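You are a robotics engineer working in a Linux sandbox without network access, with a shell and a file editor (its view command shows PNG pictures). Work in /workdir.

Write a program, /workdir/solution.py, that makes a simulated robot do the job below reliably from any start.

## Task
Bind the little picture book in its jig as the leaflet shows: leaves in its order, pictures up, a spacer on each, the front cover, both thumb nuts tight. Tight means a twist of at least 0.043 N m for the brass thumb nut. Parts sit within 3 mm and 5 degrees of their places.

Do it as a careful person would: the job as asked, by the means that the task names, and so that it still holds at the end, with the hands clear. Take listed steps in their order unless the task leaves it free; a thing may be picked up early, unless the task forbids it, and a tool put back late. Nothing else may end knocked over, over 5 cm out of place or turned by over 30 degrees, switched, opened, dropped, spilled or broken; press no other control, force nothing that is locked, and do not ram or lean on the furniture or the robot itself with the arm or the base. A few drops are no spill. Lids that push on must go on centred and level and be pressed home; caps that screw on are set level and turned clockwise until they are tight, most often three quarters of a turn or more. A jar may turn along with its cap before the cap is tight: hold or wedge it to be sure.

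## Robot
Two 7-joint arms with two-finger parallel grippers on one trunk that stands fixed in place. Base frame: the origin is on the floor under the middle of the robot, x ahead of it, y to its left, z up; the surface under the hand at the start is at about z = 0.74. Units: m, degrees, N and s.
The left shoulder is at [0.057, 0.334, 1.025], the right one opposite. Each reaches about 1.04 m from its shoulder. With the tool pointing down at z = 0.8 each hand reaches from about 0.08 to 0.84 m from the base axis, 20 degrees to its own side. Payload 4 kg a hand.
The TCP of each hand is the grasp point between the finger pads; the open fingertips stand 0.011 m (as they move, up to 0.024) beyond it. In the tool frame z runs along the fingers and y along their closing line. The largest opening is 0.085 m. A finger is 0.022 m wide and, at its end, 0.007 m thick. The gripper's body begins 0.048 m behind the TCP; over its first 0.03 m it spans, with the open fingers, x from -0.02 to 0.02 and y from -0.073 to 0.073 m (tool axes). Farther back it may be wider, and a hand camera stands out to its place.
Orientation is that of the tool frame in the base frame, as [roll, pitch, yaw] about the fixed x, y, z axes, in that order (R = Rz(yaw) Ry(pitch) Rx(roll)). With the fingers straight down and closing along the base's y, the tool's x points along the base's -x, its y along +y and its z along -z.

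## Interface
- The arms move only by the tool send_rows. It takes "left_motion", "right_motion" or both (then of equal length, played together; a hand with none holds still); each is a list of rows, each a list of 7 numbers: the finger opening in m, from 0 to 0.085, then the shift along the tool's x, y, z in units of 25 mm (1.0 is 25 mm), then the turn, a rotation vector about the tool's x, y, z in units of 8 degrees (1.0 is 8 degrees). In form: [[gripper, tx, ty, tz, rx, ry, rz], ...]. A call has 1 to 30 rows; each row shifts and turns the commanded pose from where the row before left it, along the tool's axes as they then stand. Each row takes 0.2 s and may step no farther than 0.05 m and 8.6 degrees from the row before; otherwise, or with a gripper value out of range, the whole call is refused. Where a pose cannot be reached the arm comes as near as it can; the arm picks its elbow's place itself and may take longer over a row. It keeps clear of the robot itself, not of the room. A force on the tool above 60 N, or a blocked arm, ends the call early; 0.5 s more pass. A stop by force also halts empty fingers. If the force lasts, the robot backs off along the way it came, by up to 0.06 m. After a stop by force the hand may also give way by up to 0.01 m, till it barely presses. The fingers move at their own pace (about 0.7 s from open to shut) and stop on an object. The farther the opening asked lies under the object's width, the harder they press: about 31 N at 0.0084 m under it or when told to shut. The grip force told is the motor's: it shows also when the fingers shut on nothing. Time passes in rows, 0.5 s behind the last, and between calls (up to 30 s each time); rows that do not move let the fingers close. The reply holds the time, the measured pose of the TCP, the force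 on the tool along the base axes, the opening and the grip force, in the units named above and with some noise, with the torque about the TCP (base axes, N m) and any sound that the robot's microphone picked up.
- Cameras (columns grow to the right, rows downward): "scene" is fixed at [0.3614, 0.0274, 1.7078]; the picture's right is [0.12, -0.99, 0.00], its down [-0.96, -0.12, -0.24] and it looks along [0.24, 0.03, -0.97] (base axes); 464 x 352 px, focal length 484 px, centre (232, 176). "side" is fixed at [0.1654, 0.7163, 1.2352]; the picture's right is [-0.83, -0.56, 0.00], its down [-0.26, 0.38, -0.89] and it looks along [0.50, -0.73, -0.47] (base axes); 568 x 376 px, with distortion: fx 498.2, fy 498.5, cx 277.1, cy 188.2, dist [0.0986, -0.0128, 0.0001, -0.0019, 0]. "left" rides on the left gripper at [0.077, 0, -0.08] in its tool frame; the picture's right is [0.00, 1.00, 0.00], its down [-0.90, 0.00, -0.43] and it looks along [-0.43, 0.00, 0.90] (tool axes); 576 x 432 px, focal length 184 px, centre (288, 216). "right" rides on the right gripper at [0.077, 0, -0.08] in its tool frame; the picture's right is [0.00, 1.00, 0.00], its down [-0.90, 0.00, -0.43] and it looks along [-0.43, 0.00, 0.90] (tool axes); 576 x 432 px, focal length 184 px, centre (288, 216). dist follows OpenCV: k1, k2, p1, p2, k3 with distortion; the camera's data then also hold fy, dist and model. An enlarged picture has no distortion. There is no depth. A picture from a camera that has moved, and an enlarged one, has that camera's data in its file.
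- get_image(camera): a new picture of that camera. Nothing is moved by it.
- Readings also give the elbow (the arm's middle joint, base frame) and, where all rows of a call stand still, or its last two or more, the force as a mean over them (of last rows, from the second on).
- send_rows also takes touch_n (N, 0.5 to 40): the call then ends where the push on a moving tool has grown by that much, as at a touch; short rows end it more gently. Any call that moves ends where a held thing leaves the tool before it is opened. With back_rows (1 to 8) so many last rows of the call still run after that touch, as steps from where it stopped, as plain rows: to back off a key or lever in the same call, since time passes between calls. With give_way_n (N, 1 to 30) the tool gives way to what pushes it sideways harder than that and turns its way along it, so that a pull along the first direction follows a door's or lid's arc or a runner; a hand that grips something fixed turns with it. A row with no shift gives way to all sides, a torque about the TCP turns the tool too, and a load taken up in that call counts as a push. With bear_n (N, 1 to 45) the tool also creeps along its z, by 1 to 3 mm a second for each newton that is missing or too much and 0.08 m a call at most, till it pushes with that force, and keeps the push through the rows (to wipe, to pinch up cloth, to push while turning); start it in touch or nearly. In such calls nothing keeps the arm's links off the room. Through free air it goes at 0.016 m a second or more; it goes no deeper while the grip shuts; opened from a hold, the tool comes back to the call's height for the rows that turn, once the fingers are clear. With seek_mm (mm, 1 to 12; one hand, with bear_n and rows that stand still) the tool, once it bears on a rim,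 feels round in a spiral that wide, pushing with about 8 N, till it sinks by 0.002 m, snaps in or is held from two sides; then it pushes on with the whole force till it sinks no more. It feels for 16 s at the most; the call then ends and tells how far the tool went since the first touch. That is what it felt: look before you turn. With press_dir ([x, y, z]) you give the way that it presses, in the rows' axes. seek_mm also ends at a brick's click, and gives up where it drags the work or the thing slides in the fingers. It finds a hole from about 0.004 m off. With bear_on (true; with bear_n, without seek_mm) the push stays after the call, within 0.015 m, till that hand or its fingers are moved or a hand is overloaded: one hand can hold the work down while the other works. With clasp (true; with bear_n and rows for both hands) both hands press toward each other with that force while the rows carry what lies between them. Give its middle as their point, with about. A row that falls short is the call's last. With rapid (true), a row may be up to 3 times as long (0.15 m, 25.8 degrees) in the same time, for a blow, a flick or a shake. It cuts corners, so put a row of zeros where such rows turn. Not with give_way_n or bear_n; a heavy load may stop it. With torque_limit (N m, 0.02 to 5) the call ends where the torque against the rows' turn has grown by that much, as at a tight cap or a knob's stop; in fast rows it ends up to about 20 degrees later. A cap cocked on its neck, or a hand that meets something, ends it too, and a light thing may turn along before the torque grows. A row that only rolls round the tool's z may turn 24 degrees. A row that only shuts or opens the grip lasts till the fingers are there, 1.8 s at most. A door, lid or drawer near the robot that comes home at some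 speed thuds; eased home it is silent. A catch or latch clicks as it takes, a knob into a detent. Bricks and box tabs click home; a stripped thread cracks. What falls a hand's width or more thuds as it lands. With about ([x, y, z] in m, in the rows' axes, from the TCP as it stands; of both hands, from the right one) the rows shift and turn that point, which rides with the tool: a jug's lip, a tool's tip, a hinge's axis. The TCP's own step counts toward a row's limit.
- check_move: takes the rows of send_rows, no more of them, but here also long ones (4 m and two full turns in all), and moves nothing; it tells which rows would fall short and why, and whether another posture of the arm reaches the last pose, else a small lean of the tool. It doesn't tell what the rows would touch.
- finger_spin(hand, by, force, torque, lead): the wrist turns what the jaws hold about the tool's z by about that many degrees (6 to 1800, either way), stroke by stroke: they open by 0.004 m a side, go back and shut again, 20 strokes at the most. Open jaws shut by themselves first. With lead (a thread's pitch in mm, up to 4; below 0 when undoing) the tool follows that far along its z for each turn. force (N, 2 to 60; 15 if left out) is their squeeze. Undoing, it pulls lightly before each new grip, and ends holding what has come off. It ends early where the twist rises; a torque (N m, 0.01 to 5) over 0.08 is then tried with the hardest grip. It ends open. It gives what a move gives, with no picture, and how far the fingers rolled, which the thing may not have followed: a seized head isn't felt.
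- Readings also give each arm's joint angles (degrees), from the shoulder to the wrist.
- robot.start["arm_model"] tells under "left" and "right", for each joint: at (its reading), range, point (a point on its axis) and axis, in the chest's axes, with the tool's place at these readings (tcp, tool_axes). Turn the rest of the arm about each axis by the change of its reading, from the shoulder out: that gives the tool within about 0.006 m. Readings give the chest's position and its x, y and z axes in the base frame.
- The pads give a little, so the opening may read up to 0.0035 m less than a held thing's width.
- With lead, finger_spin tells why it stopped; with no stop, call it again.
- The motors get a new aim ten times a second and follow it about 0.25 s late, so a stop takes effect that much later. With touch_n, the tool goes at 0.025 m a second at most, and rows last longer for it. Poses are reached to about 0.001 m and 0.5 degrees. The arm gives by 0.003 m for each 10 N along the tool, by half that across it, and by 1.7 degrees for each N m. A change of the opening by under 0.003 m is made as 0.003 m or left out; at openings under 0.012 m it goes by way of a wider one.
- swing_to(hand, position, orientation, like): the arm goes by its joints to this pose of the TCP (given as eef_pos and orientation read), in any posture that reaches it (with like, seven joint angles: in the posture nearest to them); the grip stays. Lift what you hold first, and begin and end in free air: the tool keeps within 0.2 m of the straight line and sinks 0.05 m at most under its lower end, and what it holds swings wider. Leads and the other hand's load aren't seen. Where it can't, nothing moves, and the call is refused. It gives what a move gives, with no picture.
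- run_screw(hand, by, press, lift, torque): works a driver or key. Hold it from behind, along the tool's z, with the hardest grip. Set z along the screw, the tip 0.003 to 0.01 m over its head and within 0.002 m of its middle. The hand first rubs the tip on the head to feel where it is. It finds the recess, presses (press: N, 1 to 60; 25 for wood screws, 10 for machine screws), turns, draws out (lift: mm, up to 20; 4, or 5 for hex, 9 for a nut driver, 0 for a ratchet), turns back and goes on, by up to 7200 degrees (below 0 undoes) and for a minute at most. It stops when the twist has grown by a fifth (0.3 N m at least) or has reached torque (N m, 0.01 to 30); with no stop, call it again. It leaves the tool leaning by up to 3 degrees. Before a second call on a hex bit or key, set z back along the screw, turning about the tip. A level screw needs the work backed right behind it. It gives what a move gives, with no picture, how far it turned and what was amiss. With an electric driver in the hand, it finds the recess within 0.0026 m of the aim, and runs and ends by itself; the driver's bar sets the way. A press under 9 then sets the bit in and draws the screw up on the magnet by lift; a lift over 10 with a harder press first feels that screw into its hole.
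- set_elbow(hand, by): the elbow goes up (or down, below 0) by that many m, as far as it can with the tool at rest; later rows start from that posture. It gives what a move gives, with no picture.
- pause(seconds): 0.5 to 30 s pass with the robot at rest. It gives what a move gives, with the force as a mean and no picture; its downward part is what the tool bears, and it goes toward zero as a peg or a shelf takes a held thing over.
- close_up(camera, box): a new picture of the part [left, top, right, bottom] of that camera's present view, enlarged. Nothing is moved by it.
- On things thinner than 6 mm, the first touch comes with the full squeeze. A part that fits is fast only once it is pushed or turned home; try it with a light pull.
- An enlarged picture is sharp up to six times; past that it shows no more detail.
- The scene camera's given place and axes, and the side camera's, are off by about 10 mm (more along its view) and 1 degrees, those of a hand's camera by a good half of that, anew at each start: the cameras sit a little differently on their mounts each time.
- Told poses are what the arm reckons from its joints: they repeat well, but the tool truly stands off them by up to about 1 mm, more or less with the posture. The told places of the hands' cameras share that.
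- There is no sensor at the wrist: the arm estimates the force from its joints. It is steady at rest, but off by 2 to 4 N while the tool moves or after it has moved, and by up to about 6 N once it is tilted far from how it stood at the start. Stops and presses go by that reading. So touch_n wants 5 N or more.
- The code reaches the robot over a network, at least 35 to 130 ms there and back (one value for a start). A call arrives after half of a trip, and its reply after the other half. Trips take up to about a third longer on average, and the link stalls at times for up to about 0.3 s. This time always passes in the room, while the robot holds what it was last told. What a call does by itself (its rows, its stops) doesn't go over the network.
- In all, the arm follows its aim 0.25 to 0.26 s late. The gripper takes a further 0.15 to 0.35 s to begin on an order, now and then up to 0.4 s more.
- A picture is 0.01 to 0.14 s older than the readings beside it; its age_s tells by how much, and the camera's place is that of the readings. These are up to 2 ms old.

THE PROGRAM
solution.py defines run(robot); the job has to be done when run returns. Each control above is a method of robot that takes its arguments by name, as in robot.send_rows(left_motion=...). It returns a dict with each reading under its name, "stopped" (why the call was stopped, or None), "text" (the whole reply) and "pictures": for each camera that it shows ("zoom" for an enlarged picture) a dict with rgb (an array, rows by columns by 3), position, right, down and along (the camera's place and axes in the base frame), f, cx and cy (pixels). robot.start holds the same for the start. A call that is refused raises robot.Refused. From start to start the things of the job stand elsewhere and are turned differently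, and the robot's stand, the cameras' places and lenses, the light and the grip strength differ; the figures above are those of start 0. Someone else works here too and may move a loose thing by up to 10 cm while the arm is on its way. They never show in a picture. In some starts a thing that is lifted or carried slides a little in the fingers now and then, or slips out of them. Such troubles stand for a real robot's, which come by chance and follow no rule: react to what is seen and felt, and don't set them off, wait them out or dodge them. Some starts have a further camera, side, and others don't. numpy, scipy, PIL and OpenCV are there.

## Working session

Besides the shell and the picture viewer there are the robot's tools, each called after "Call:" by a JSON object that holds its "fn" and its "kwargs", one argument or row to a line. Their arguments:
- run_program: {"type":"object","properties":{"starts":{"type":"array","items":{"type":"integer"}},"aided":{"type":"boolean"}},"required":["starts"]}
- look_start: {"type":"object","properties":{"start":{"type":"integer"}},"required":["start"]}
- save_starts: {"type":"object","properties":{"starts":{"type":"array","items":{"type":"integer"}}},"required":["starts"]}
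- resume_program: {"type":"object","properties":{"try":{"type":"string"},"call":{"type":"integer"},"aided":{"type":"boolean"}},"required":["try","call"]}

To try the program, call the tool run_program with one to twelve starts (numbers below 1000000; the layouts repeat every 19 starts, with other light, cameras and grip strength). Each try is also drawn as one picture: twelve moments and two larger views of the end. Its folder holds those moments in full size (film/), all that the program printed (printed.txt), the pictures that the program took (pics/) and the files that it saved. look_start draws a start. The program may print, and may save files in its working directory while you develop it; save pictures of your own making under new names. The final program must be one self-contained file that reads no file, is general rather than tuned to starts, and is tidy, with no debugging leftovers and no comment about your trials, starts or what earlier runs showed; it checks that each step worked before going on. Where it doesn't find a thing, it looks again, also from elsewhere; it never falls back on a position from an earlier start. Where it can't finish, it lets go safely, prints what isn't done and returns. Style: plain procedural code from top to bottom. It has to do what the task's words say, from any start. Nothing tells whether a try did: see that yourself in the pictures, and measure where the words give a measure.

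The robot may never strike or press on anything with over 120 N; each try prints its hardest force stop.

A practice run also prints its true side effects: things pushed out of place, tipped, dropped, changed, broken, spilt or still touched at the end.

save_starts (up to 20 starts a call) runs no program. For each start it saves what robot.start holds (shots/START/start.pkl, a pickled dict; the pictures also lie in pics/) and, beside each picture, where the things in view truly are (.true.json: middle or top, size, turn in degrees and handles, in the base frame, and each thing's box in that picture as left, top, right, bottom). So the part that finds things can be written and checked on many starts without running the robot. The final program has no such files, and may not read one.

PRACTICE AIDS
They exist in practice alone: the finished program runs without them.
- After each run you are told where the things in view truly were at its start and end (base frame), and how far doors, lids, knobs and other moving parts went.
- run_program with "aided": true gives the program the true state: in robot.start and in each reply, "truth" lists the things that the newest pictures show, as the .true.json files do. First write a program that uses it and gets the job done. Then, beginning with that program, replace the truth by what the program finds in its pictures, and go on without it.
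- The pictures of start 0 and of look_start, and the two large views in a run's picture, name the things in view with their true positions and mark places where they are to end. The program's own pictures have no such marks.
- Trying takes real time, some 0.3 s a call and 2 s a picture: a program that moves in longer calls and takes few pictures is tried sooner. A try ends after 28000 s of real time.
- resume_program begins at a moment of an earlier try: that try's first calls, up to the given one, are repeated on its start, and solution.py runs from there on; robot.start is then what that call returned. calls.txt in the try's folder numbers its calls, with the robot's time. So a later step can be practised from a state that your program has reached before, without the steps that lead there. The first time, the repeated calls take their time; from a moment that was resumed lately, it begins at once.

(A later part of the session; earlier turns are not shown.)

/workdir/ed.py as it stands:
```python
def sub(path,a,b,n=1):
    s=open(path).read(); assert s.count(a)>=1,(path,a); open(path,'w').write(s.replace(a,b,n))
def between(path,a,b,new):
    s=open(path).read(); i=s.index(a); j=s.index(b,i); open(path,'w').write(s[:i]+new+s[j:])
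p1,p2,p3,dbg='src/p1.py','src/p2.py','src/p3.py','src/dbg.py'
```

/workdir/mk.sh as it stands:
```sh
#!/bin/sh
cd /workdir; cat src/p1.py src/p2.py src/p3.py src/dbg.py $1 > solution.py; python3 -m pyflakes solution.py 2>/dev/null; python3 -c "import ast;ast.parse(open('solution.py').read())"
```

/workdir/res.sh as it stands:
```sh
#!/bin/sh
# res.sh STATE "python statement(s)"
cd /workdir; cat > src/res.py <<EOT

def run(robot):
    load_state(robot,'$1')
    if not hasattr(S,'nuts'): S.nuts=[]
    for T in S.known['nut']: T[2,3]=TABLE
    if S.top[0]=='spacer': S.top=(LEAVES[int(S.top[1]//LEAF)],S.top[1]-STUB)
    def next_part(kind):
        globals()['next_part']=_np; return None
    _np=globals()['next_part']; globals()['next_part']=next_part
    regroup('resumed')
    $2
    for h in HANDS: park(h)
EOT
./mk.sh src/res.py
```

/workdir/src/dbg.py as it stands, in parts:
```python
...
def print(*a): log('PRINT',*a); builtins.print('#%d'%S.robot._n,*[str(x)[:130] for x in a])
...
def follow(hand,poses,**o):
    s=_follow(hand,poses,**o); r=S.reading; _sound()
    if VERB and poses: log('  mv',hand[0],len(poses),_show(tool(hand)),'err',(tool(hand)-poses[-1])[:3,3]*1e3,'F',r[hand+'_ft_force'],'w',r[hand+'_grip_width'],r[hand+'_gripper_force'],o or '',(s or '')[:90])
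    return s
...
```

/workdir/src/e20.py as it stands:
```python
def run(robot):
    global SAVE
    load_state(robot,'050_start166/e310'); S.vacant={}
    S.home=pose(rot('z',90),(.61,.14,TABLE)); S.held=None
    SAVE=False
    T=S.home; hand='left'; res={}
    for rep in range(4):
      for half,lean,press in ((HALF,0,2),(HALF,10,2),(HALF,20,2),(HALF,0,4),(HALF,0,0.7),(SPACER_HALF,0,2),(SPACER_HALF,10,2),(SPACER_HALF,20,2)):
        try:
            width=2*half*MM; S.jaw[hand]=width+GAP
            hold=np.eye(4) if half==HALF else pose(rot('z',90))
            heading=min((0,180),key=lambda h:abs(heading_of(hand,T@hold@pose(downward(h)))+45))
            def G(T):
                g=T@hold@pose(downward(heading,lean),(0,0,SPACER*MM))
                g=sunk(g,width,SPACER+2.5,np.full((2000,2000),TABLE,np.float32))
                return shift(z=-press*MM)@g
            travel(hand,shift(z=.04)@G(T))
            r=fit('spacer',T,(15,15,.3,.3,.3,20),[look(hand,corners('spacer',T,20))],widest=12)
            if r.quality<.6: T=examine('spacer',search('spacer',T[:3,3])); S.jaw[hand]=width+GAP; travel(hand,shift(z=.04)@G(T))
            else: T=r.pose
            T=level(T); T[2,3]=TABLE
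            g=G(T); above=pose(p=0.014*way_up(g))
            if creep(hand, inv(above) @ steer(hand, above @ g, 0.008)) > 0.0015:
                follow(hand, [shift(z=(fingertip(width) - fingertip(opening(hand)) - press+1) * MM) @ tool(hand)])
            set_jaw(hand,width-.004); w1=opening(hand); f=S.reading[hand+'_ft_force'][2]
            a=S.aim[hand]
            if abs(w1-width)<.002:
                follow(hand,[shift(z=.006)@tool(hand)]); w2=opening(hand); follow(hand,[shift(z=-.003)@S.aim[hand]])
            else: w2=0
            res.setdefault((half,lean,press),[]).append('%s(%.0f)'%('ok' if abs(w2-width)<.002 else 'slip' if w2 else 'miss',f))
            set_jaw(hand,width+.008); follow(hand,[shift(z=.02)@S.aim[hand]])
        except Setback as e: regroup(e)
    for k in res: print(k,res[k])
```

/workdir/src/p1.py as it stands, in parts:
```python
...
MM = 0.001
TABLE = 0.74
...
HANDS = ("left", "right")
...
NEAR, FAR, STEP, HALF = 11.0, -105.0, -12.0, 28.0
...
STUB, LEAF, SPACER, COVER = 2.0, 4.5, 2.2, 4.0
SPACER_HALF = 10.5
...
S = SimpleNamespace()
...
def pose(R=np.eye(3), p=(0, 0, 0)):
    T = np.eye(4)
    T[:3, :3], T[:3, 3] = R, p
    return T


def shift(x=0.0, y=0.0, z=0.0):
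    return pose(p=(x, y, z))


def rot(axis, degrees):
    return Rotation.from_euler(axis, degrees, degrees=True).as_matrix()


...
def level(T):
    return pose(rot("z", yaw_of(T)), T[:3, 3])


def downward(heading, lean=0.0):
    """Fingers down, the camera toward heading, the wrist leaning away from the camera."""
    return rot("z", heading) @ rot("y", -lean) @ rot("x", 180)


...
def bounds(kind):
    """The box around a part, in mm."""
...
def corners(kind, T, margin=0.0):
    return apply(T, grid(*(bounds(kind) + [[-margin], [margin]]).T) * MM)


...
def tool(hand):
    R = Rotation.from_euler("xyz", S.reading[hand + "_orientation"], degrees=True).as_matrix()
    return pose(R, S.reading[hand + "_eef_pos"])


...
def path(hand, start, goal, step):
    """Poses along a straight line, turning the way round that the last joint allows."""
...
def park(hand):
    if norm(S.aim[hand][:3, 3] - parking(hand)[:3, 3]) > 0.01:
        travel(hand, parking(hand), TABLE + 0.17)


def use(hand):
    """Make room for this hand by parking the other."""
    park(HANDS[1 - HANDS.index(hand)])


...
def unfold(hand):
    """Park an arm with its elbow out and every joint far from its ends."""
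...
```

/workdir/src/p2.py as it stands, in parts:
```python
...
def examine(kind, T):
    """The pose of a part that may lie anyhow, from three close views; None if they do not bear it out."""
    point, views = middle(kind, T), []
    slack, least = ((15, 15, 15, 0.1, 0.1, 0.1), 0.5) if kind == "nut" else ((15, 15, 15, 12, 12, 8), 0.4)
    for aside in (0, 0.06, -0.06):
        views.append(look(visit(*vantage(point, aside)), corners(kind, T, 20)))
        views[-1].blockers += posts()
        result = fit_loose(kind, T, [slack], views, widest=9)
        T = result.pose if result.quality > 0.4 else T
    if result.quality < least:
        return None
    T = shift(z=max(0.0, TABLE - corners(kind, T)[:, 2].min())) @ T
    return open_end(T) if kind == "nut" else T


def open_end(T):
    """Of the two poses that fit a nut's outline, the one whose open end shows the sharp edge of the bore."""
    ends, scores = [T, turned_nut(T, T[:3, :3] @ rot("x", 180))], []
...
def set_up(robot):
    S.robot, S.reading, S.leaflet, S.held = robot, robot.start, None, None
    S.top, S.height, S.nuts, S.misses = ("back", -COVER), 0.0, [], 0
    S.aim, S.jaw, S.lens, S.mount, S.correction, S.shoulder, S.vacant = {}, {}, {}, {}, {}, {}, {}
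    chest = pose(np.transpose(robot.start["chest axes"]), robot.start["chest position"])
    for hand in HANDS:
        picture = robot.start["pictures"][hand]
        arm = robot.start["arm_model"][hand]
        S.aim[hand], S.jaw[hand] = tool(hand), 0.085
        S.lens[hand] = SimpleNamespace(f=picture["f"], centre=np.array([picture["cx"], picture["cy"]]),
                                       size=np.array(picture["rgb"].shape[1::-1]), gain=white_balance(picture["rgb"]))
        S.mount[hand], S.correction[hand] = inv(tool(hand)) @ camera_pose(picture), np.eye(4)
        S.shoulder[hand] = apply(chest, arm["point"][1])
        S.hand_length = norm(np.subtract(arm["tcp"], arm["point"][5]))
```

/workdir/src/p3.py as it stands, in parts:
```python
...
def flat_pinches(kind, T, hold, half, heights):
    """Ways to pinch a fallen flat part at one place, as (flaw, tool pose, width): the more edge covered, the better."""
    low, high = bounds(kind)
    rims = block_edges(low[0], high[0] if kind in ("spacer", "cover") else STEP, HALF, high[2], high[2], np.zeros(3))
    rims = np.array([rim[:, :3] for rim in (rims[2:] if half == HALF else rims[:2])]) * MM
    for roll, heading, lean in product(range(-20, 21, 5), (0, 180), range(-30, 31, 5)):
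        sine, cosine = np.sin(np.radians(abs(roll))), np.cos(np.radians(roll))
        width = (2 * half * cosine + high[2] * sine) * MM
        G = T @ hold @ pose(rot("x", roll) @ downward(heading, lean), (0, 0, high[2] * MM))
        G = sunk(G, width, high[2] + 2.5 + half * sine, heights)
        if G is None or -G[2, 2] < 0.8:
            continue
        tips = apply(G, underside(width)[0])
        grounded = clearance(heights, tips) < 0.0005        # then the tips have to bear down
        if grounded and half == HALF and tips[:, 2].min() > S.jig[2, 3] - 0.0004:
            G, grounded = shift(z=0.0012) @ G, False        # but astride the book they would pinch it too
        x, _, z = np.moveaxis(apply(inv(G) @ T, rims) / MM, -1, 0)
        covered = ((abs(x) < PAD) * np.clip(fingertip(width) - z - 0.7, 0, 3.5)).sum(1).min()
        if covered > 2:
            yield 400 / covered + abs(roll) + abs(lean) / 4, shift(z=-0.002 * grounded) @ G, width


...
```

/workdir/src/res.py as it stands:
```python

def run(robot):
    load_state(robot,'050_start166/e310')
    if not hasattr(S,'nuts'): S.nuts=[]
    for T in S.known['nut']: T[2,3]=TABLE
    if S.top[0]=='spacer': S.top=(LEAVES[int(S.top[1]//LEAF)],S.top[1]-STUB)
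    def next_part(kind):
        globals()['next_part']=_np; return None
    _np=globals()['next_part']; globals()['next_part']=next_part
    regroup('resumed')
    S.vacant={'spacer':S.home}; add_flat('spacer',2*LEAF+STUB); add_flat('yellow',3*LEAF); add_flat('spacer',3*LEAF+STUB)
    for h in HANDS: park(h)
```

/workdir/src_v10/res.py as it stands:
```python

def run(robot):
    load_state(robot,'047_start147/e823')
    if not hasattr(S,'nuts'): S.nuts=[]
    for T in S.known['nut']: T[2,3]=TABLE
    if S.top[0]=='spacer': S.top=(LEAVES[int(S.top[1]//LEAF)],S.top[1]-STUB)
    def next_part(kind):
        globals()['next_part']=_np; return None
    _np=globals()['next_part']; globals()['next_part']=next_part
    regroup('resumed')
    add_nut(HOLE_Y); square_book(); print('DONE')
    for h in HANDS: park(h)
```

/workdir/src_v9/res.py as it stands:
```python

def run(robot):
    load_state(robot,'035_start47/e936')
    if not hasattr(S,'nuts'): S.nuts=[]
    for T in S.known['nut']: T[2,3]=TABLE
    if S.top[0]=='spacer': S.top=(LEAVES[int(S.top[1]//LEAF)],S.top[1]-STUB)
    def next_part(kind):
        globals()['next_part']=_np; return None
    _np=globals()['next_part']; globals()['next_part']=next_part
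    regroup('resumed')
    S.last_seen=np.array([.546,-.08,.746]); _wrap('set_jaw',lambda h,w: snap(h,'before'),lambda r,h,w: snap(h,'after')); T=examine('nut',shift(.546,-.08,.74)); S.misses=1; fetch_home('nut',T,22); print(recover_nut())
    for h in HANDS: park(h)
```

Call:
{"fn": "resume_program", "kwargs": {
  "try": "runs/052_start166",
  "call": 54
}}

```text
start 166: the program crashed; ended at 176 s after 81 calls; force stops 0; side effects: none; picture: runs/053_start166/film.png
truly, at the start (base frame, m): blue picture leaf middle [0.517, 0.133, 0.756], turned 0.0 degrees; card spacer middle [0.491, 0.06, 0.755], turned -81.0 degrees; pink picture leaf middle [0.603, -0.227, 0.756], turned 13.0 degrees; card spacer middle [0.498, 0.017, 0.755], turned -81.0 degrees; green picture leaf middle [0.518, 0.293, 0.756], turned 0.0 degrees; card spacer middle [0.505, -0.027, 0.755], turned -81.0 degrees; yellow picture leaf middle [0.517, 0.213, 0.756], turned 0.0 degrees; card spacer middle [0.512, -0.07, 0.755], turned -81.0 degrees; front cover middle [0.585, -0.149, 0.756], turned 13.0 degrees; brass thumb nut middle [0.46, -0.163, 0.746], turned 86.0 degrees; brass thumb nut middle [0.501, -0.257, 0.746], turned -15.0 degrees; short leaf rest middle [0.594, -0.188, 0.747], turned -77.0 degrees; red pen barrel middle [0.51, -0.423, 0.794], turned -90.0 degrees; blue pen barrel middle [0.468, -0.423, 0.794], turned -90.0 degrees; purple pen barrel middle [0.552, -0.423, 0.794], turned -90.0 degrees; black pen barrel middle [0.594, -0.423, 0.794], turned -90.0 degrees
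truly, at the end (base frame, m): blue picture leaf middle [0.517, 0.133, 0.756], turned 0.0 degrees; card spacer middle [0.491, 0.06, 0.755], turned -81.0 degrees; pink picture leaf middle [0.603, -0.227, 0.756], turned 13.0 degrees; card spacer middle [0.498, 0.017, 0.755], turned -81.0 degrees; green picture leaf middle [0.518, 0.293, 0.756], turned 0.0 degrees; card spacer middle [0.505, -0.027, 0.755], turned -81.0 degrees; yellow picture leaf middle [0.517, 0.213, 0.756], turned 0.0 degrees; card spacer middle [0.511, -0.07, 0.755], turned -81.0 degrees; front cover middle [0.585, -0.149, 0.756], turned 13.0 degrees; brass thumb nut middle [0.46, -0.163, 0.746], turned 86.0 degrees; brass thumb nut middle [0.501, -0.257, 0.746], turned -15.0 degrees; spacer rest middle [0.501, -0.005, 0.747], turned -81.0 degrees; back cover middle [0.61, -0.01, 0.775], turned -90.0 degrees; binding jig middle [0.61, -0.01, 0.751], turned -90.0 degrees; short leaf rest middle [0.594, -0.188, 0.747], turned -77.0 degrees; binding leaflet middle [0.779, -0.01, 0.873], turned -90.0 degrees
#25 Setback: the left hand falls short of its aim
#27 Setback: a move of the left hand was refused: row 1 steps farther than a row can; nothing moved
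#77 Setback: the left hand falls short of its aim
#79 Setback: a move of the left hand was refused: row 1 steps farther than a row can; nothing moved
Traceback (most recent call last):
  File "solution.py", line 1829, in run
    except Setback as e: regroup(e)
                         ~~~~~~~^^^
  File "solution.py", line 1020, in regroup
    unfold(hand)
    ~~~~~~^^^^^^
  File "solution.py", line 331, in unfold
    travel(hand, goal, TABLE + 0.2)
    ~~~~~~^^^^^^^^^^^^^^^^^^^^^^^^^
  File "solution.py", line 276, in travel
    move(hand, stop)
    ~~~~^^^^^^^^^^^^
  File "solution.py", line 245, in move
    ease(hand, goal)
    ~~~~^^^^^^^^^^^^
  File "solution.py", line 232, in ease
    follow(hand, [tool(hand)])
    ~~~~~~^^^^^^^^^^^^^^^^^^^^
  File "solution.py", line 1744, in follow
    s=_follow(hand,poses,**o); r=S.reading; _sound()
  File "solution.py", line 216, in follow
    raise Setback(f"a move of the {hand} hand was refused: {refusal}") from None
<run_path>.Setback: a move of the left hand was refused: row 1 steps farther than a row can; nothing moved
```

```bash
cd /workdir && grep -v " fit" runs/053_start166/log.txt | sed -n '14,34p;62,90p' | cut -c1-230; tail -8 runs/053_start166/calls.txt | cut -c1-400
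```

```text
 100.1 #20   mv r 5 (486.4 -112.9 861.3|-179.7 0.1 34.6) err [-0.17 -0.36 -0.87] F [1.2, 2.6, -0.4] w 0.0853 0.1  
 100.9 #21   mv r 1 (486.5 -112.8 861.5|-179.8 0.1 34.6) err [-0.06 -0.22 -0.58] F [1.7, 2.8, -0.5] w 0.0853 0.1  
 100.9 #22 EXAMINED spacer ('(504.1 -25.8 754.0|0.1 1.3 99.5)', 'axis', array([-0.  ,  0.02,  1.  ]))
 105.4 #23   mv l 18 (501.2 -12.3 831.6|179.9 -3.3 -79.6) err [-2.85 13.01  5.71] F [-1.9, 6.7, 0.4] w 0.0633 0.0  
 106.2 #24   mv l 1 (501.2 -12.0 831.6|180.0 -3.2 -79.8) err [-2.85 13.31  5.71] F [-1.1, 6.2, 0.4] w 0.0633 0.1  
 107.0 #25   mv l 1 (501.2 -12.0 831.7|180.0 -3.2 -79.8) err [-2.85 13.31  5.81] F [-1.1, 6.2, 0.3] w 0.0633 0.0  
 107.0 #25 PRINT Setback: the left hand falls short of its aim
 107.0 #25 STATE e25
 108.2 #26   mv l 4 (498.0 -6.1 863.8|178.9 0.7 -79.5) err [ -3.2    5.9  -70.42] F [-1.0, 9.3, -30.6] w 0.0633 0.0  
 108.2 #27 PRINT Setback: a move of the left hand was refused: row 1 steps farther than a row can; nothing moved
 114.6 #29   mv r 3 (486.6 -112.3 933.3|180.0 0.0 34.6) err [ 0.05  0.3  -0.35] F [0.2, 0.2, -0.1] w 0.0853 0.0  
 117.7 #30   mv r 12 (360.1 -400.1 1010.8|180.0 0.1 50.0) err [ 0.1 -0.1  0.8] F [1.4, 2.4, 0.4] w 0.0853 0.0  
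 122.8 #32   mv l 18 (505.0 -21.5 824.9|179.8 -11.0 -80.0) err [ 1.52  0.43 -2.45] F [-0.8, 0.3, -1.7] w 0.0633 0.1  
 123.6 #33   mv l 1 (504.9 -21.6 806.4|179.8 -11.1 -80.5) err [ 1.42  0.33 -2.69] F [0.4, 0.8, 0.7] w 0.0633 0.1  
 124.3 #34   mv l 1 (504.1 -21.1 810.3|179.9 -11.1 -80.5) err [0.62 0.83 1.21] F [0.9, 0.5, -0.6] w 0.0633 0.1  
 125.5 #36   mv l 2 (503.9 -23.7 781.8|-179.9 -10.1 -80.5) err [-0.13 -0.46  0.61] F [0.1, 1.0, -0.6] w 0.0633 0.1  
 126.7 #37   mv l 3 (504.5 -23.2 773.7|-179.9 -10.2 -80.5) err [0.47 0.04 0.51] F [-0.2, 0.7, -0.9] w 0.0633 0.1  
 128.3 #38   mv l 5 (503.9 -22.9 759.7|-179.9 -10.2 -80.5) err [0.29 0.37 0.97] F [0.8, 1.1, 0.4] w 0.0633 0.0 {'touch_n': 6} 
 129.7 #39   mv l 2 (503.9 -23.8 761.4|180.0 -10.2 -80.6) err [ 0.26 -0.57  2.57] F [-0.2, 0.0, 3.4] w 0.0555 18.8  
 130.4 #40   mv l 1 (504.1 -23.2 767.0|180.0 -10.1 -80.5) err [ 0.2  0.6 -0.4] F [0.4, 0.0, -1.6] w 0.0555 19.3  
 131.2 #41   mv l 1 (504.3 -23.9 764.3|-179.9 -10.2 -80.6) err [ 0.38 -0.16 -0.06] F [1.0, -0.3, -1.0] w 0.0555 19.3  
 171.0 #74   mv l 2 (509.5 -62.3 828.6|-179.9 -20.0 -80.5) err [-0.08  0.63  0.62] F [-1.1, -0.7, -2.3] w 0.0643 0.1  
 172.2 #75   mv l 3 (512.0 -65.1 827.3|179.8 -8.3 -80.1) err [0.43 4.04 1.66] F [-2.3, 5.9, 1.4] w 0.0643 0.1  
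 173.0 #76   mv l 2 (512.3 -64.9 827.7|179.9 -8.1 -80.3) err [0.73 4.24 2.06] F [-1.9, 6.3, 1.3] w 0.0643 0.1  
 173.8 #77   mv l 2 (512.3 -64.9 827.8|179.9 -8.1 -80.3) err [0.73 4.24 2.16] F [-1.8, 6.3, 1.4] w 0.0643 0.0  
 173.8 #77 PRINT Setback: the left hand falls short of its aim
 173.8 #77 STATE e77
 175.0 #78   mv l 4 (507.3 -59.6 858.7|178.5 -4.6 -80.2) err [ -5.     5.3  -76.28] F [0.2, 8.7, -25.2] w 0.0643 0.1  
 175.0 #79 PRINT Setback: a move of the left hand was refused: row 1 steps farther than a row can; nothing moved
 175.9 #81   mv l 2 (507.2 -59.8 858.6|178.5 -4.5 -80.2) err [  -5.1     5.1  -106.38] F [0.0, 8.8, -24.9] w 0.0643 0.1  
124 169.2 s send_rows
125 169.9 s send_rows
126 171.0 s send_rows
127 172.2 s send_rows
128 173.0 s send_rows
129 173.8 s send_rows
130 175.0 s send_rows
131 175.9 s send_rows
```

```bash
cd /workdir && python3 - <<'E'
exec(open('/workdir/ed.py').read())
sub(p1,'''    follow(hand, [tool(hand)])
''','''    follow(hand, path(hand, goal, tool(hand), 0.04))
''',1)
sub(p3,'''    for hand in HANDS:
        try:
            park(hand)
        except Setback as further:
            print(f"Setback: {further}")
        unfold(hand)
''','''    for hand, step in product(HANDS, (park, unfold)):
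        try:
            step(hand)
        except Setback as further:
            print(f"Setback: {further}")
''',1)
sub('/workdir/src/e20.py',"T[:3,3])); S.jaw[hand]","T[:3,3])); use(hand); S.jaw[hand]",1)
E
./mk.sh src/e20.py; tail -3 runs/052_start166/calls.txt
```

```text
362 429.2 s send_rows
363 430.2 s send_rows
364 430.3 s close_up
```

Call:
{"fn": "resume_program", "kwargs": {
  "try": "runs/052_start166",
  "call": 363
}}

```text
start 166: the program ran to its end; ended at 846 s after 388 calls; force stops 0; side effects: none; picture: runs/054_start166/film.png
truly, at the start (base frame, m): blue picture leaf middle [0.517, 0.133, 0.756], turned 0.0 degrees; card spacer middle [0.491, 0.06, 0.755], turned -81.0 degrees; pink picture leaf middle [0.603, -0.227, 0.756], turned 13.0 degrees; card spacer middle [0.498, 0.017, 0.755], turned -81.0 degrees; green picture leaf middle [0.518, 0.293, 0.756], turned 0.0 degrees; card spacer middle [0.505, -0.027, 0.755], turned -81.0 degrees; yellow picture leaf middle [0.517, 0.213, 0.756], turned 0.0 degrees; card spacer middle [0.512, -0.07, 0.755], turned -81.0 degrees; front cover middle [0.585, -0.149, 0.756], turned 13.0 degrees; brass thumb nut middle [0.46, -0.163, 0.746], turned 86.0 degrees; brass thumb nut middle [0.501, -0.257, 0.746], turned -15.0 degrees; short leaf rest middle [0.594, -0.188, 0.747], turned -77.0 degrees; red pen barrel middle [0.51, -0.423, 0.794], turned -90.0 degrees; blue pen barrel middle [0.468, -0.423, 0.794], turned -90.0 degrees; purple pen barrel middle [0.552, -0.423, 0.794], turned -90.0 degrees; black pen barrel middle [0.594, -0.423, 0.794], turned -90.0 degrees
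truly, at the end (base frame, m): blue picture leaf middle [0.61, -0.01, 0.764], turned -90.0 degrees; card spacer middle [0.495, 0.09, 0.741], turned -81.0 degrees; pink picture leaf middle [0.609, -0.011, 0.769], turned -90.0 degrees; card spacer middle [0.609, 0.145, 0.741], turned -94.0 degrees; green picture leaf middle [0.609, -0.01, 0.773], turned -90.0 degrees; card spacer middle [0.609, 0.036, 0.77], turned -90.0 degrees; yellow picture leaf middle [0.517, 0.213, 0.756], turned 0.0 degrees; front cover middle [0.585, -0.149, 0.756], turned 13.0 degrees; brass thumb nut middle [0.46, -0.163, 0.746], turned 86.0 degrees; brass thumb nut middle [0.501, -0.257, 0.746], turned -15.0 degrees; long leaf rest middle [0.517, 0.213, 0.747], turned -90.0 degrees; back cover middle [0.609, -0.01, 0.775], turned -90.0 degrees; binding jig middle [0.61, -0.01, 0.751], turned -90.0 degrees; spacer rest middle [0.499, -0.006, 0.747], turned -79.0 degrees; binding leaflet middle [0.779, -0.01, 0.873], turned -90.0 degrees; blue pen barrel middle [0.468, -0.423, 0.794], turned -90.0 degrees
#389 (28.0, 0, 2) ['ok(2)', 'ok(1)', 'ok(2)', 'ok(2)']
#389 (28.0, 10, 2) ['ok(3)', 'ok(1)', 'ok(4)', 'ok(3)']
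#389 (28.0, 20, 2) ['ok(2)', 'ok(3)', 'ok(1)', 'ok(1)']
#389 (28.0, 0, 4) ['ok(7)', 'ok(4)', 'ok(4)', 'ok(6)']
#389 (28.0, 0, 0.7) ['ok(2)', 'ok(1)', 'ok(0)', 'ok(2)']
#389 (10.5, 0, 2) ['ok(3)', 'ok(1)', 'ok(2)', 'ok(2)']
#389 (10.5, 10, 2) ['ok(4)', 'ok(2)', 'ok(4)', 'ok(-0)']
#389 (10.5, 20, 2) ['ok(1)', 'ok(3)', 'ok(3)', 'ok(3)']
```

```bash
cd /workdir && python3 - <<'E'
s=open('/workdir/src/e20.py').read()
a=s.index("      for half,lean,press in"); b=s.index("        try:\n            width")
s=s[:a]+"      for half,lean,press,dx,dy,dyaw,roll in ((HALF,0,2,10,0,0,0),(HALF,0,2,0,2.5,0,0),(HALF,0,2,10,-2.5,0,0),(HALF,0,2,0,0,4,0),(HALF,1.6,2,10,0,0,.6),(HALF,-1.6,2,10,0,0,-.6),(HALF,0,2,0,0,0,1),(HALF,0,4,10,0,0,0)):\n"+s[b:]
s=s.replace("g=T@hold@pose(downward(heading,lean),(0,0,SPACER*MM))","g=T@hold@pose(rot('x',roll)@downward(heading+dyaw*(-1)**rep,lean),(dx*MM,dy*MM,SPACER*MM))")
s=s.replace("res.setdefault((half,lean,press),[])","res.setdefault((lean,press,dx,dy,dyaw,roll),[])")
open('/workdir/src/e20.py','w').write(s)
E
./mk.sh src/e20.py
```

```text
(no output)
```

Call:
{"fn": "resume_program", "kwargs": {
  "try": "runs/052_start166",
  "call": 363
}}

```text
start 166: the program ran to its end; ended at 807 s after 359 calls; force stops 0; side effects: none; picture: runs/055_start166/film.png
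truly, at the start (base frame, m): blue picture leaf middle [0.517, 0.133, 0.756], turned 0.0 degrees; card spacer middle [0.491, 0.06, 0.755], turned -81.0 degrees; pink picture leaf middle [0.603, -0.227, 0.756], turned 13.0 degrees; card spacer middle [0.498, 0.017, 0.755], turned -81.0 degrees; green picture leaf middle [0.518, 0.293, 0.756], turned 0.0 degrees; card spacer middle [0.505, -0.027, 0.755], turned -81.0 degrees; yellow picture leaf middle [0.517, 0.213, 0.756], turned 0.0 degrees; card spacer middle [0.512, -0.07, 0.755], turned -81.0 degrees; front cover middle [0.585, -0.149, 0.756], turned 13.0 degrees; brass thumb nut middle [0.46, -0.163, 0.746], turned 86.0 degrees; brass thumb nut middle [0.501, -0.257, 0.746], turned -15.0 degrees; short leaf rest middle [0.594, -0.188, 0.747], turned -77.0 degrees; red pen barrel middle [0.51, -0.423, 0.794], turned -90.0 degrees; blue pen barrel middle [0.468, -0.423, 0.794], turned -90.0 degrees; purple pen barrel middle [0.552, -0.423, 0.794], turned -90.0 degrees; black pen barrel middle [0.594, -0.423, 0.794], turned -90.0 degrees
truly, at the end (base frame, m): blue picture leaf middle [0.61, -0.01, 0.764], turned -90.0 degrees; card spacer middle [0.495, 0.09, 0.741], turned -81.0 degrees; pink picture leaf middle [0.609, -0.011, 0.769], turned -90.0 degrees; card spacer middle [0.621, 0.136, 0.741], turned -95.0 degrees; green picture leaf middle [0.609, -0.01, 0.773], turned -90.0 degrees; yellow picture leaf middle [0.517, 0.213, 0.756], turned 0.0 degrees; card spacer middle [0.61, 0.037, 0.765], turned -90.0 degrees; front cover middle [0.585, -0.149, 0.756], turned 13.0 degrees; brass thumb nut middle [0.46, -0.163, 0.746], turned 86.0 degrees; brass thumb nut middle [0.501, -0.257, 0.746], turned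 -15.0 degrees; long leaf rest middle [0.517, 0.213, 0.747], turned -90.0 degrees; back cover middle [0.609, -0.01, 0.775], turned -90.0 degrees; binding jig middle [0.61, -0.01, 0.751], turned -90.0 degrees; spacer rest middle [0.499, -0.006, 0.747], turned -79.0 degrees; binding leaflet middle [0.779, -0.01, 0.873], turned -90.0 degrees; blue pen barrel middle [0.468, -0.423, 0.794], turned -90.0 degrees
#360 (0, 2, 10, 0, 0, 0) ['ok(3)', 'ok(1)', 'ok(2)', 'ok(4)']
#360 (0, 2, 0, 2.5, 0, 0) ['ok(2)', 'ok(2)', 'ok(1)', 'ok(2)']
#360 (0, 2, 10, -2.5, 0, 0) ['ok(2)', 'ok(3)', 'ok(2)', 'ok(2)']
#360 (0, 2, 0, 0, 4, 0) ['miss(-0)', 'miss(-1)', 'miss(-1)', 'ok(2)']
#360 (1.6, 2, 10, 0, 0, 0.6) ['miss(6)', 'miss(5)', 'miss(5)', 'miss(5)']
#360 (-1.6, 2, 10, 0, 0, -0.6) ['ok(3)', 'miss(-1)', 'miss(4)', 'miss(8)']
#360 (0, 2, 0, 0, 0, 1) ['miss(-0)', 'miss(3)', 'miss(-2)', 'miss(1)']
#360 (0, 4, 10, 0, 0, 0) ['ok(4)', 'ok(4)', 'ok(4)', 'ok(6)']
```

```bash
cd /workdir && python3 - <<'E'
s=open('/workdir/src/e20.py').read()
a=s.index("      for half,lean,press,dx"); b=s.index("        try:\n            width")
s=s[:a]+"      for half,lean,press,dx,dy,dyaw,roll in ((HALF,0,2,0,0,0,.3),(HALF,0,4,0,0,0,.6),(HALF,0,4,10,0,0,.6),(HALF,0,6,0,0,0,1),(HALF,20,2,0,0,0,.6),(HALF,20,4,0,0,0,1),(SPACER_HALF,0,2,0,0,0,1),(HALF,0,4,0,0,3,0)):\n"+s[b:]
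s=s.replace("res.setdefault((lean,","res.setdefault((half,lean,")
open('/workdir/src/e20.py','w').write(s)
E
./mk.sh src/e20.py
```

```text
(no output)
```

Call:
{"fn": "resume_program", "kwargs": {
  "try": "runs/052_start166",
  "call": 363
}}

```text
start 166: the program ran to its end; ended at 861 s after 398 calls; force stops 0; side effects: none; picture: runs/056_start166/film.png
truly, at the start (base frame, m): blue picture leaf middle [0.517, 0.133, 0.756], turned 0.0 degrees; card spacer middle [0.491, 0.06, 0.755], turned -81.0 degrees; pink picture leaf middle [0.603, -0.227, 0.756], turned 13.0 degrees; card spacer middle [0.498, 0.017, 0.755], turned -81.0 degrees; green picture leaf middle [0.518, 0.293, 0.756], turned 0.0 degrees; card spacer middle [0.505, -0.027, 0.755], turned -81.0 degrees; yellow picture leaf middle [0.517, 0.213, 0.756], turned 0.0 degrees; card spacer middle [0.512, -0.07, 0.755], turned -81.0 degrees; front cover middle [0.585, -0.149, 0.756], turned 13.0 degrees; brass thumb nut middle [0.46, -0.163, 0.746], turned 86.0 degrees; brass thumb nut middle [0.501, -0.257, 0.746], turned -15.0 degrees; short leaf rest middle [0.594, -0.188, 0.747], turned -77.0 degrees; red pen barrel middle [0.51, -0.423, 0.794], turned -90.0 degrees; blue pen barrel middle [0.468, -0.423, 0.794], turned -90.0 degrees; purple pen barrel middle [0.552, -0.423, 0.794], turned -90.0 degrees; black pen barrel middle [0.594, -0.423, 0.794], turned -90.0 degrees
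truly, at the end (base frame, m): blue picture leaf middle [0.61, -0.01, 0.764], turned -90.0 degrees; card spacer middle [0.495, 0.09, 0.741], turned -81.0 degrees; pink picture leaf middle [0.609, -0.011, 0.769], turned -90.0 degrees; card spacer middle [0.617, 0.136, 0.741], turned -101.0 degrees; green picture leaf middle [0.609, -0.01, 0.773], turned -90.0 degrees; yellow picture leaf middle [0.517, 0.213, 0.756], turned 0.0 degrees; card spacer middle [0.61, 0.037, 0.765], turned -90.0 degrees; front cover middle [0.585, -0.149, 0.756], turned 13.0 degrees; brass thumb nut middle [0.46, -0.163, 0.746], turned 86.0 degrees; brass thumb nut middle [0.501, -0.257, 0.746], turned -15.0 degrees; long leaf rest middle [0.517, 0.213, 0.747], turned -90.0 degrees; back cover middle [0.609, -0.01, 0.775], turned -90.0 degrees; binding jig middle [0.61, -0.01, 0.751], turned -90.0 degrees; spacer rest middle [0.499, -0.006, 0.747], turned -79.0 degrees; binding leaflet middle [0.779, -0.01, 0.873], turned -90.0 degrees; blue pen barrel middle [0.468, -0.423, 0.794], turned -90.0 degrees
#399 (28.0, 0, 2, 0, 0, 0, 0.3) ['ok(2)', 'ok(2)', 'ok(1)', 'ok(3)']
#399 (28.0, 0, 4, 0, 0, 0, 0.6) ['ok(4)', 'ok(4)', 'ok(4)', 'ok(4)']
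#399 (28.0, 0, 4, 10, 0, 0, 0.6) ['ok(5)', 'ok(4)', 'ok(5)', 'miss(10)']
#399 (28.0, 0, 6, 0, 0, 0, 1) ['ok(8)', 'ok(6)', 'ok(7)', 'ok(8)']
#399 (28.0, 20, 2, 0, 0, 0, 0.6) ['ok(2)', 'ok(-0)', 'ok(1)', 'ok(2)']
#399 (28.0, 20, 4, 0, 0, 0, 1) ['ok(4)', 'ok(3)', 'ok(4)', 'ok(5)']
#399 (10.5, 0, 2, 0, 0, 0, 1) ['miss(4)', 'miss(3)', 'miss(5)', 'miss(6)']
#399 (28.0, 0, 4, 0, 0, 3, 0) ['miss(-1)', 'ok(4)', 'ok(5)', 'ok(4)']
```

```bash
cd /workdir && python3 - <<'E'
exec(open('/workdir/ed.py').read())
sub(p2,'''    T = shift(z=max(0.0, TABLE - corners(kind, T)[:, 2].min())) @ T
    return open_end(T) if kind == "nut" else T
''','''    T = shift(z=max(0.0, TABLE - corners(kind, T)[:, 2].min())) @ T
    if kind == "nut":
        return open_end(T)
    on_table = corners(kind, T)[:, 2].max() < TABLE + (bounds(kind)[1, 2] + 2.5) * MM
    return level(shift(z=TABLE - T[2, 3]) @ T) if on_table else T
''',1)
sub(p3,'''        if covered > 2:
            yield 400 / covered + abs(roll) + abs(lean) / 4, shift(z=-0.002 * grounded) @ G, width
''','''        press = grounded * (0.004 if kind == "spacer" else 0.002)
        if covered > 2:
            yield 400 / covered + abs(roll) + abs(lean) / 4, shift(z=-press) @ G, width
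''',1)
E
./res.sh 050_start166/e310 "S.vacant={'spacer':S.home}; add_flat('spacer',2*LEAF+STUB); add_flat('yellow',3*LEAF); add_flat('spacer',3*LEAF+STUB)"
```

```text
(no output)
```

Call:
{"fn": "resume_program", "kwargs": {
  "try": "runs/050_start166",
  "call": 309
}}

```text
start 166: the program ran to its end; ended at 488 s after 114 calls; force stops 0; side effects: none; picture: runs/057_start166/film.png
truly, at the start (base frame, m): blue picture leaf middle [0.517, 0.133, 0.756], turned 0.0 degrees; card spacer middle [0.491, 0.06, 0.755], turned -81.0 degrees; pink picture leaf middle [0.603, -0.227, 0.756], turned 13.0 degrees; card spacer middle [0.498, 0.017, 0.755], turned -81.0 degrees; green picture leaf middle [0.518, 0.293, 0.756], turned 0.0 degrees; card spacer middle [0.505, -0.027, 0.755], turned -81.0 degrees; yellow picture leaf middle [0.517, 0.213, 0.756], turned 0.0 degrees; card spacer middle [0.512, -0.07, 0.755], turned -81.0 degrees; front cover middle [0.585, -0.149, 0.756], turned 13.0 degrees; brass thumb nut middle [0.46, -0.163, 0.746], turned 86.0 degrees; brass thumb nut middle [0.501, -0.257, 0.746], turned -15.0 degrees; short leaf rest middle [0.594, -0.188, 0.747], turned -77.0 degrees; red pen barrel middle [0.51, -0.423, 0.794], turned -90.0 degrees; blue pen barrel middle [0.468, -0.423, 0.794], turned -90.0 degrees; purple pen barrel middle [0.552, -0.423, 0.794], turned -90.0 degrees; black pen barrel middle [0.594, -0.423, 0.794], turned -90.0 degrees
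truly, at the end (base frame, m): blue picture leaf middle [0.61, -0.01, 0.764], turned -90.0 degrees; card spacer middle [0.61, 0.037, 0.779], turned -90.0 degrees; pink picture leaf middle [0.609, -0.01, 0.769], turned -90.0 degrees; card spacer middle [0.609, 0.037, 0.774], turned -90.0 degrees; green picture leaf middle [0.609, -0.01, 0.773], turned -90.0 degrees; card spacer middle [0.61, 0.037, 0.77], turned -90.0 degrees; yellow picture leaf middle [0.61, -0.01, 0.778], turned -90.0 degrees; front cover middle [0.585, -0.149, 0.756], turned 13.0 degrees; brass thumb nut middle [0.46, -0.163, 0.746], turned 86.0 degrees; brass thumb nut middle [0.501, -0.257, 0.746], turned -15.0 degrees; blue pen barrel middle [0.468, -0.423, 0.794], turned -90.0 degrees; red pen refill middle [0.468, -0.469, 0.806], turned -90.0 degrees; red pen barrel middle [0.51, -0.423, 0.794], turned -90.0 degrees; black pen refill middle [0.51, -0.469, 0.806], turned -90.0 degrees; blue tape gun middle [0.429, 0.489, 0.769], turned 10.0 degrees; purple pen barrel middle [0.552, -0.423, 0.794], turned -90.0 degrees
#1 Setback: resumed
```

```bash
cd /workdir && cat src/p1.py src/p2.py src/p3.py > solution.py && python3 -m pyflakes solution.py; awk 'length>120' solution.py | wc -l; grep -n -i -E "open\(|pickle|truth|debug|start [0-9]|trial|imwrite" solution.py; wc -l solution.py; cp -r src src_v11
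```

```text
0
1708 solution.py
python3.13: No module named pyflakes
```

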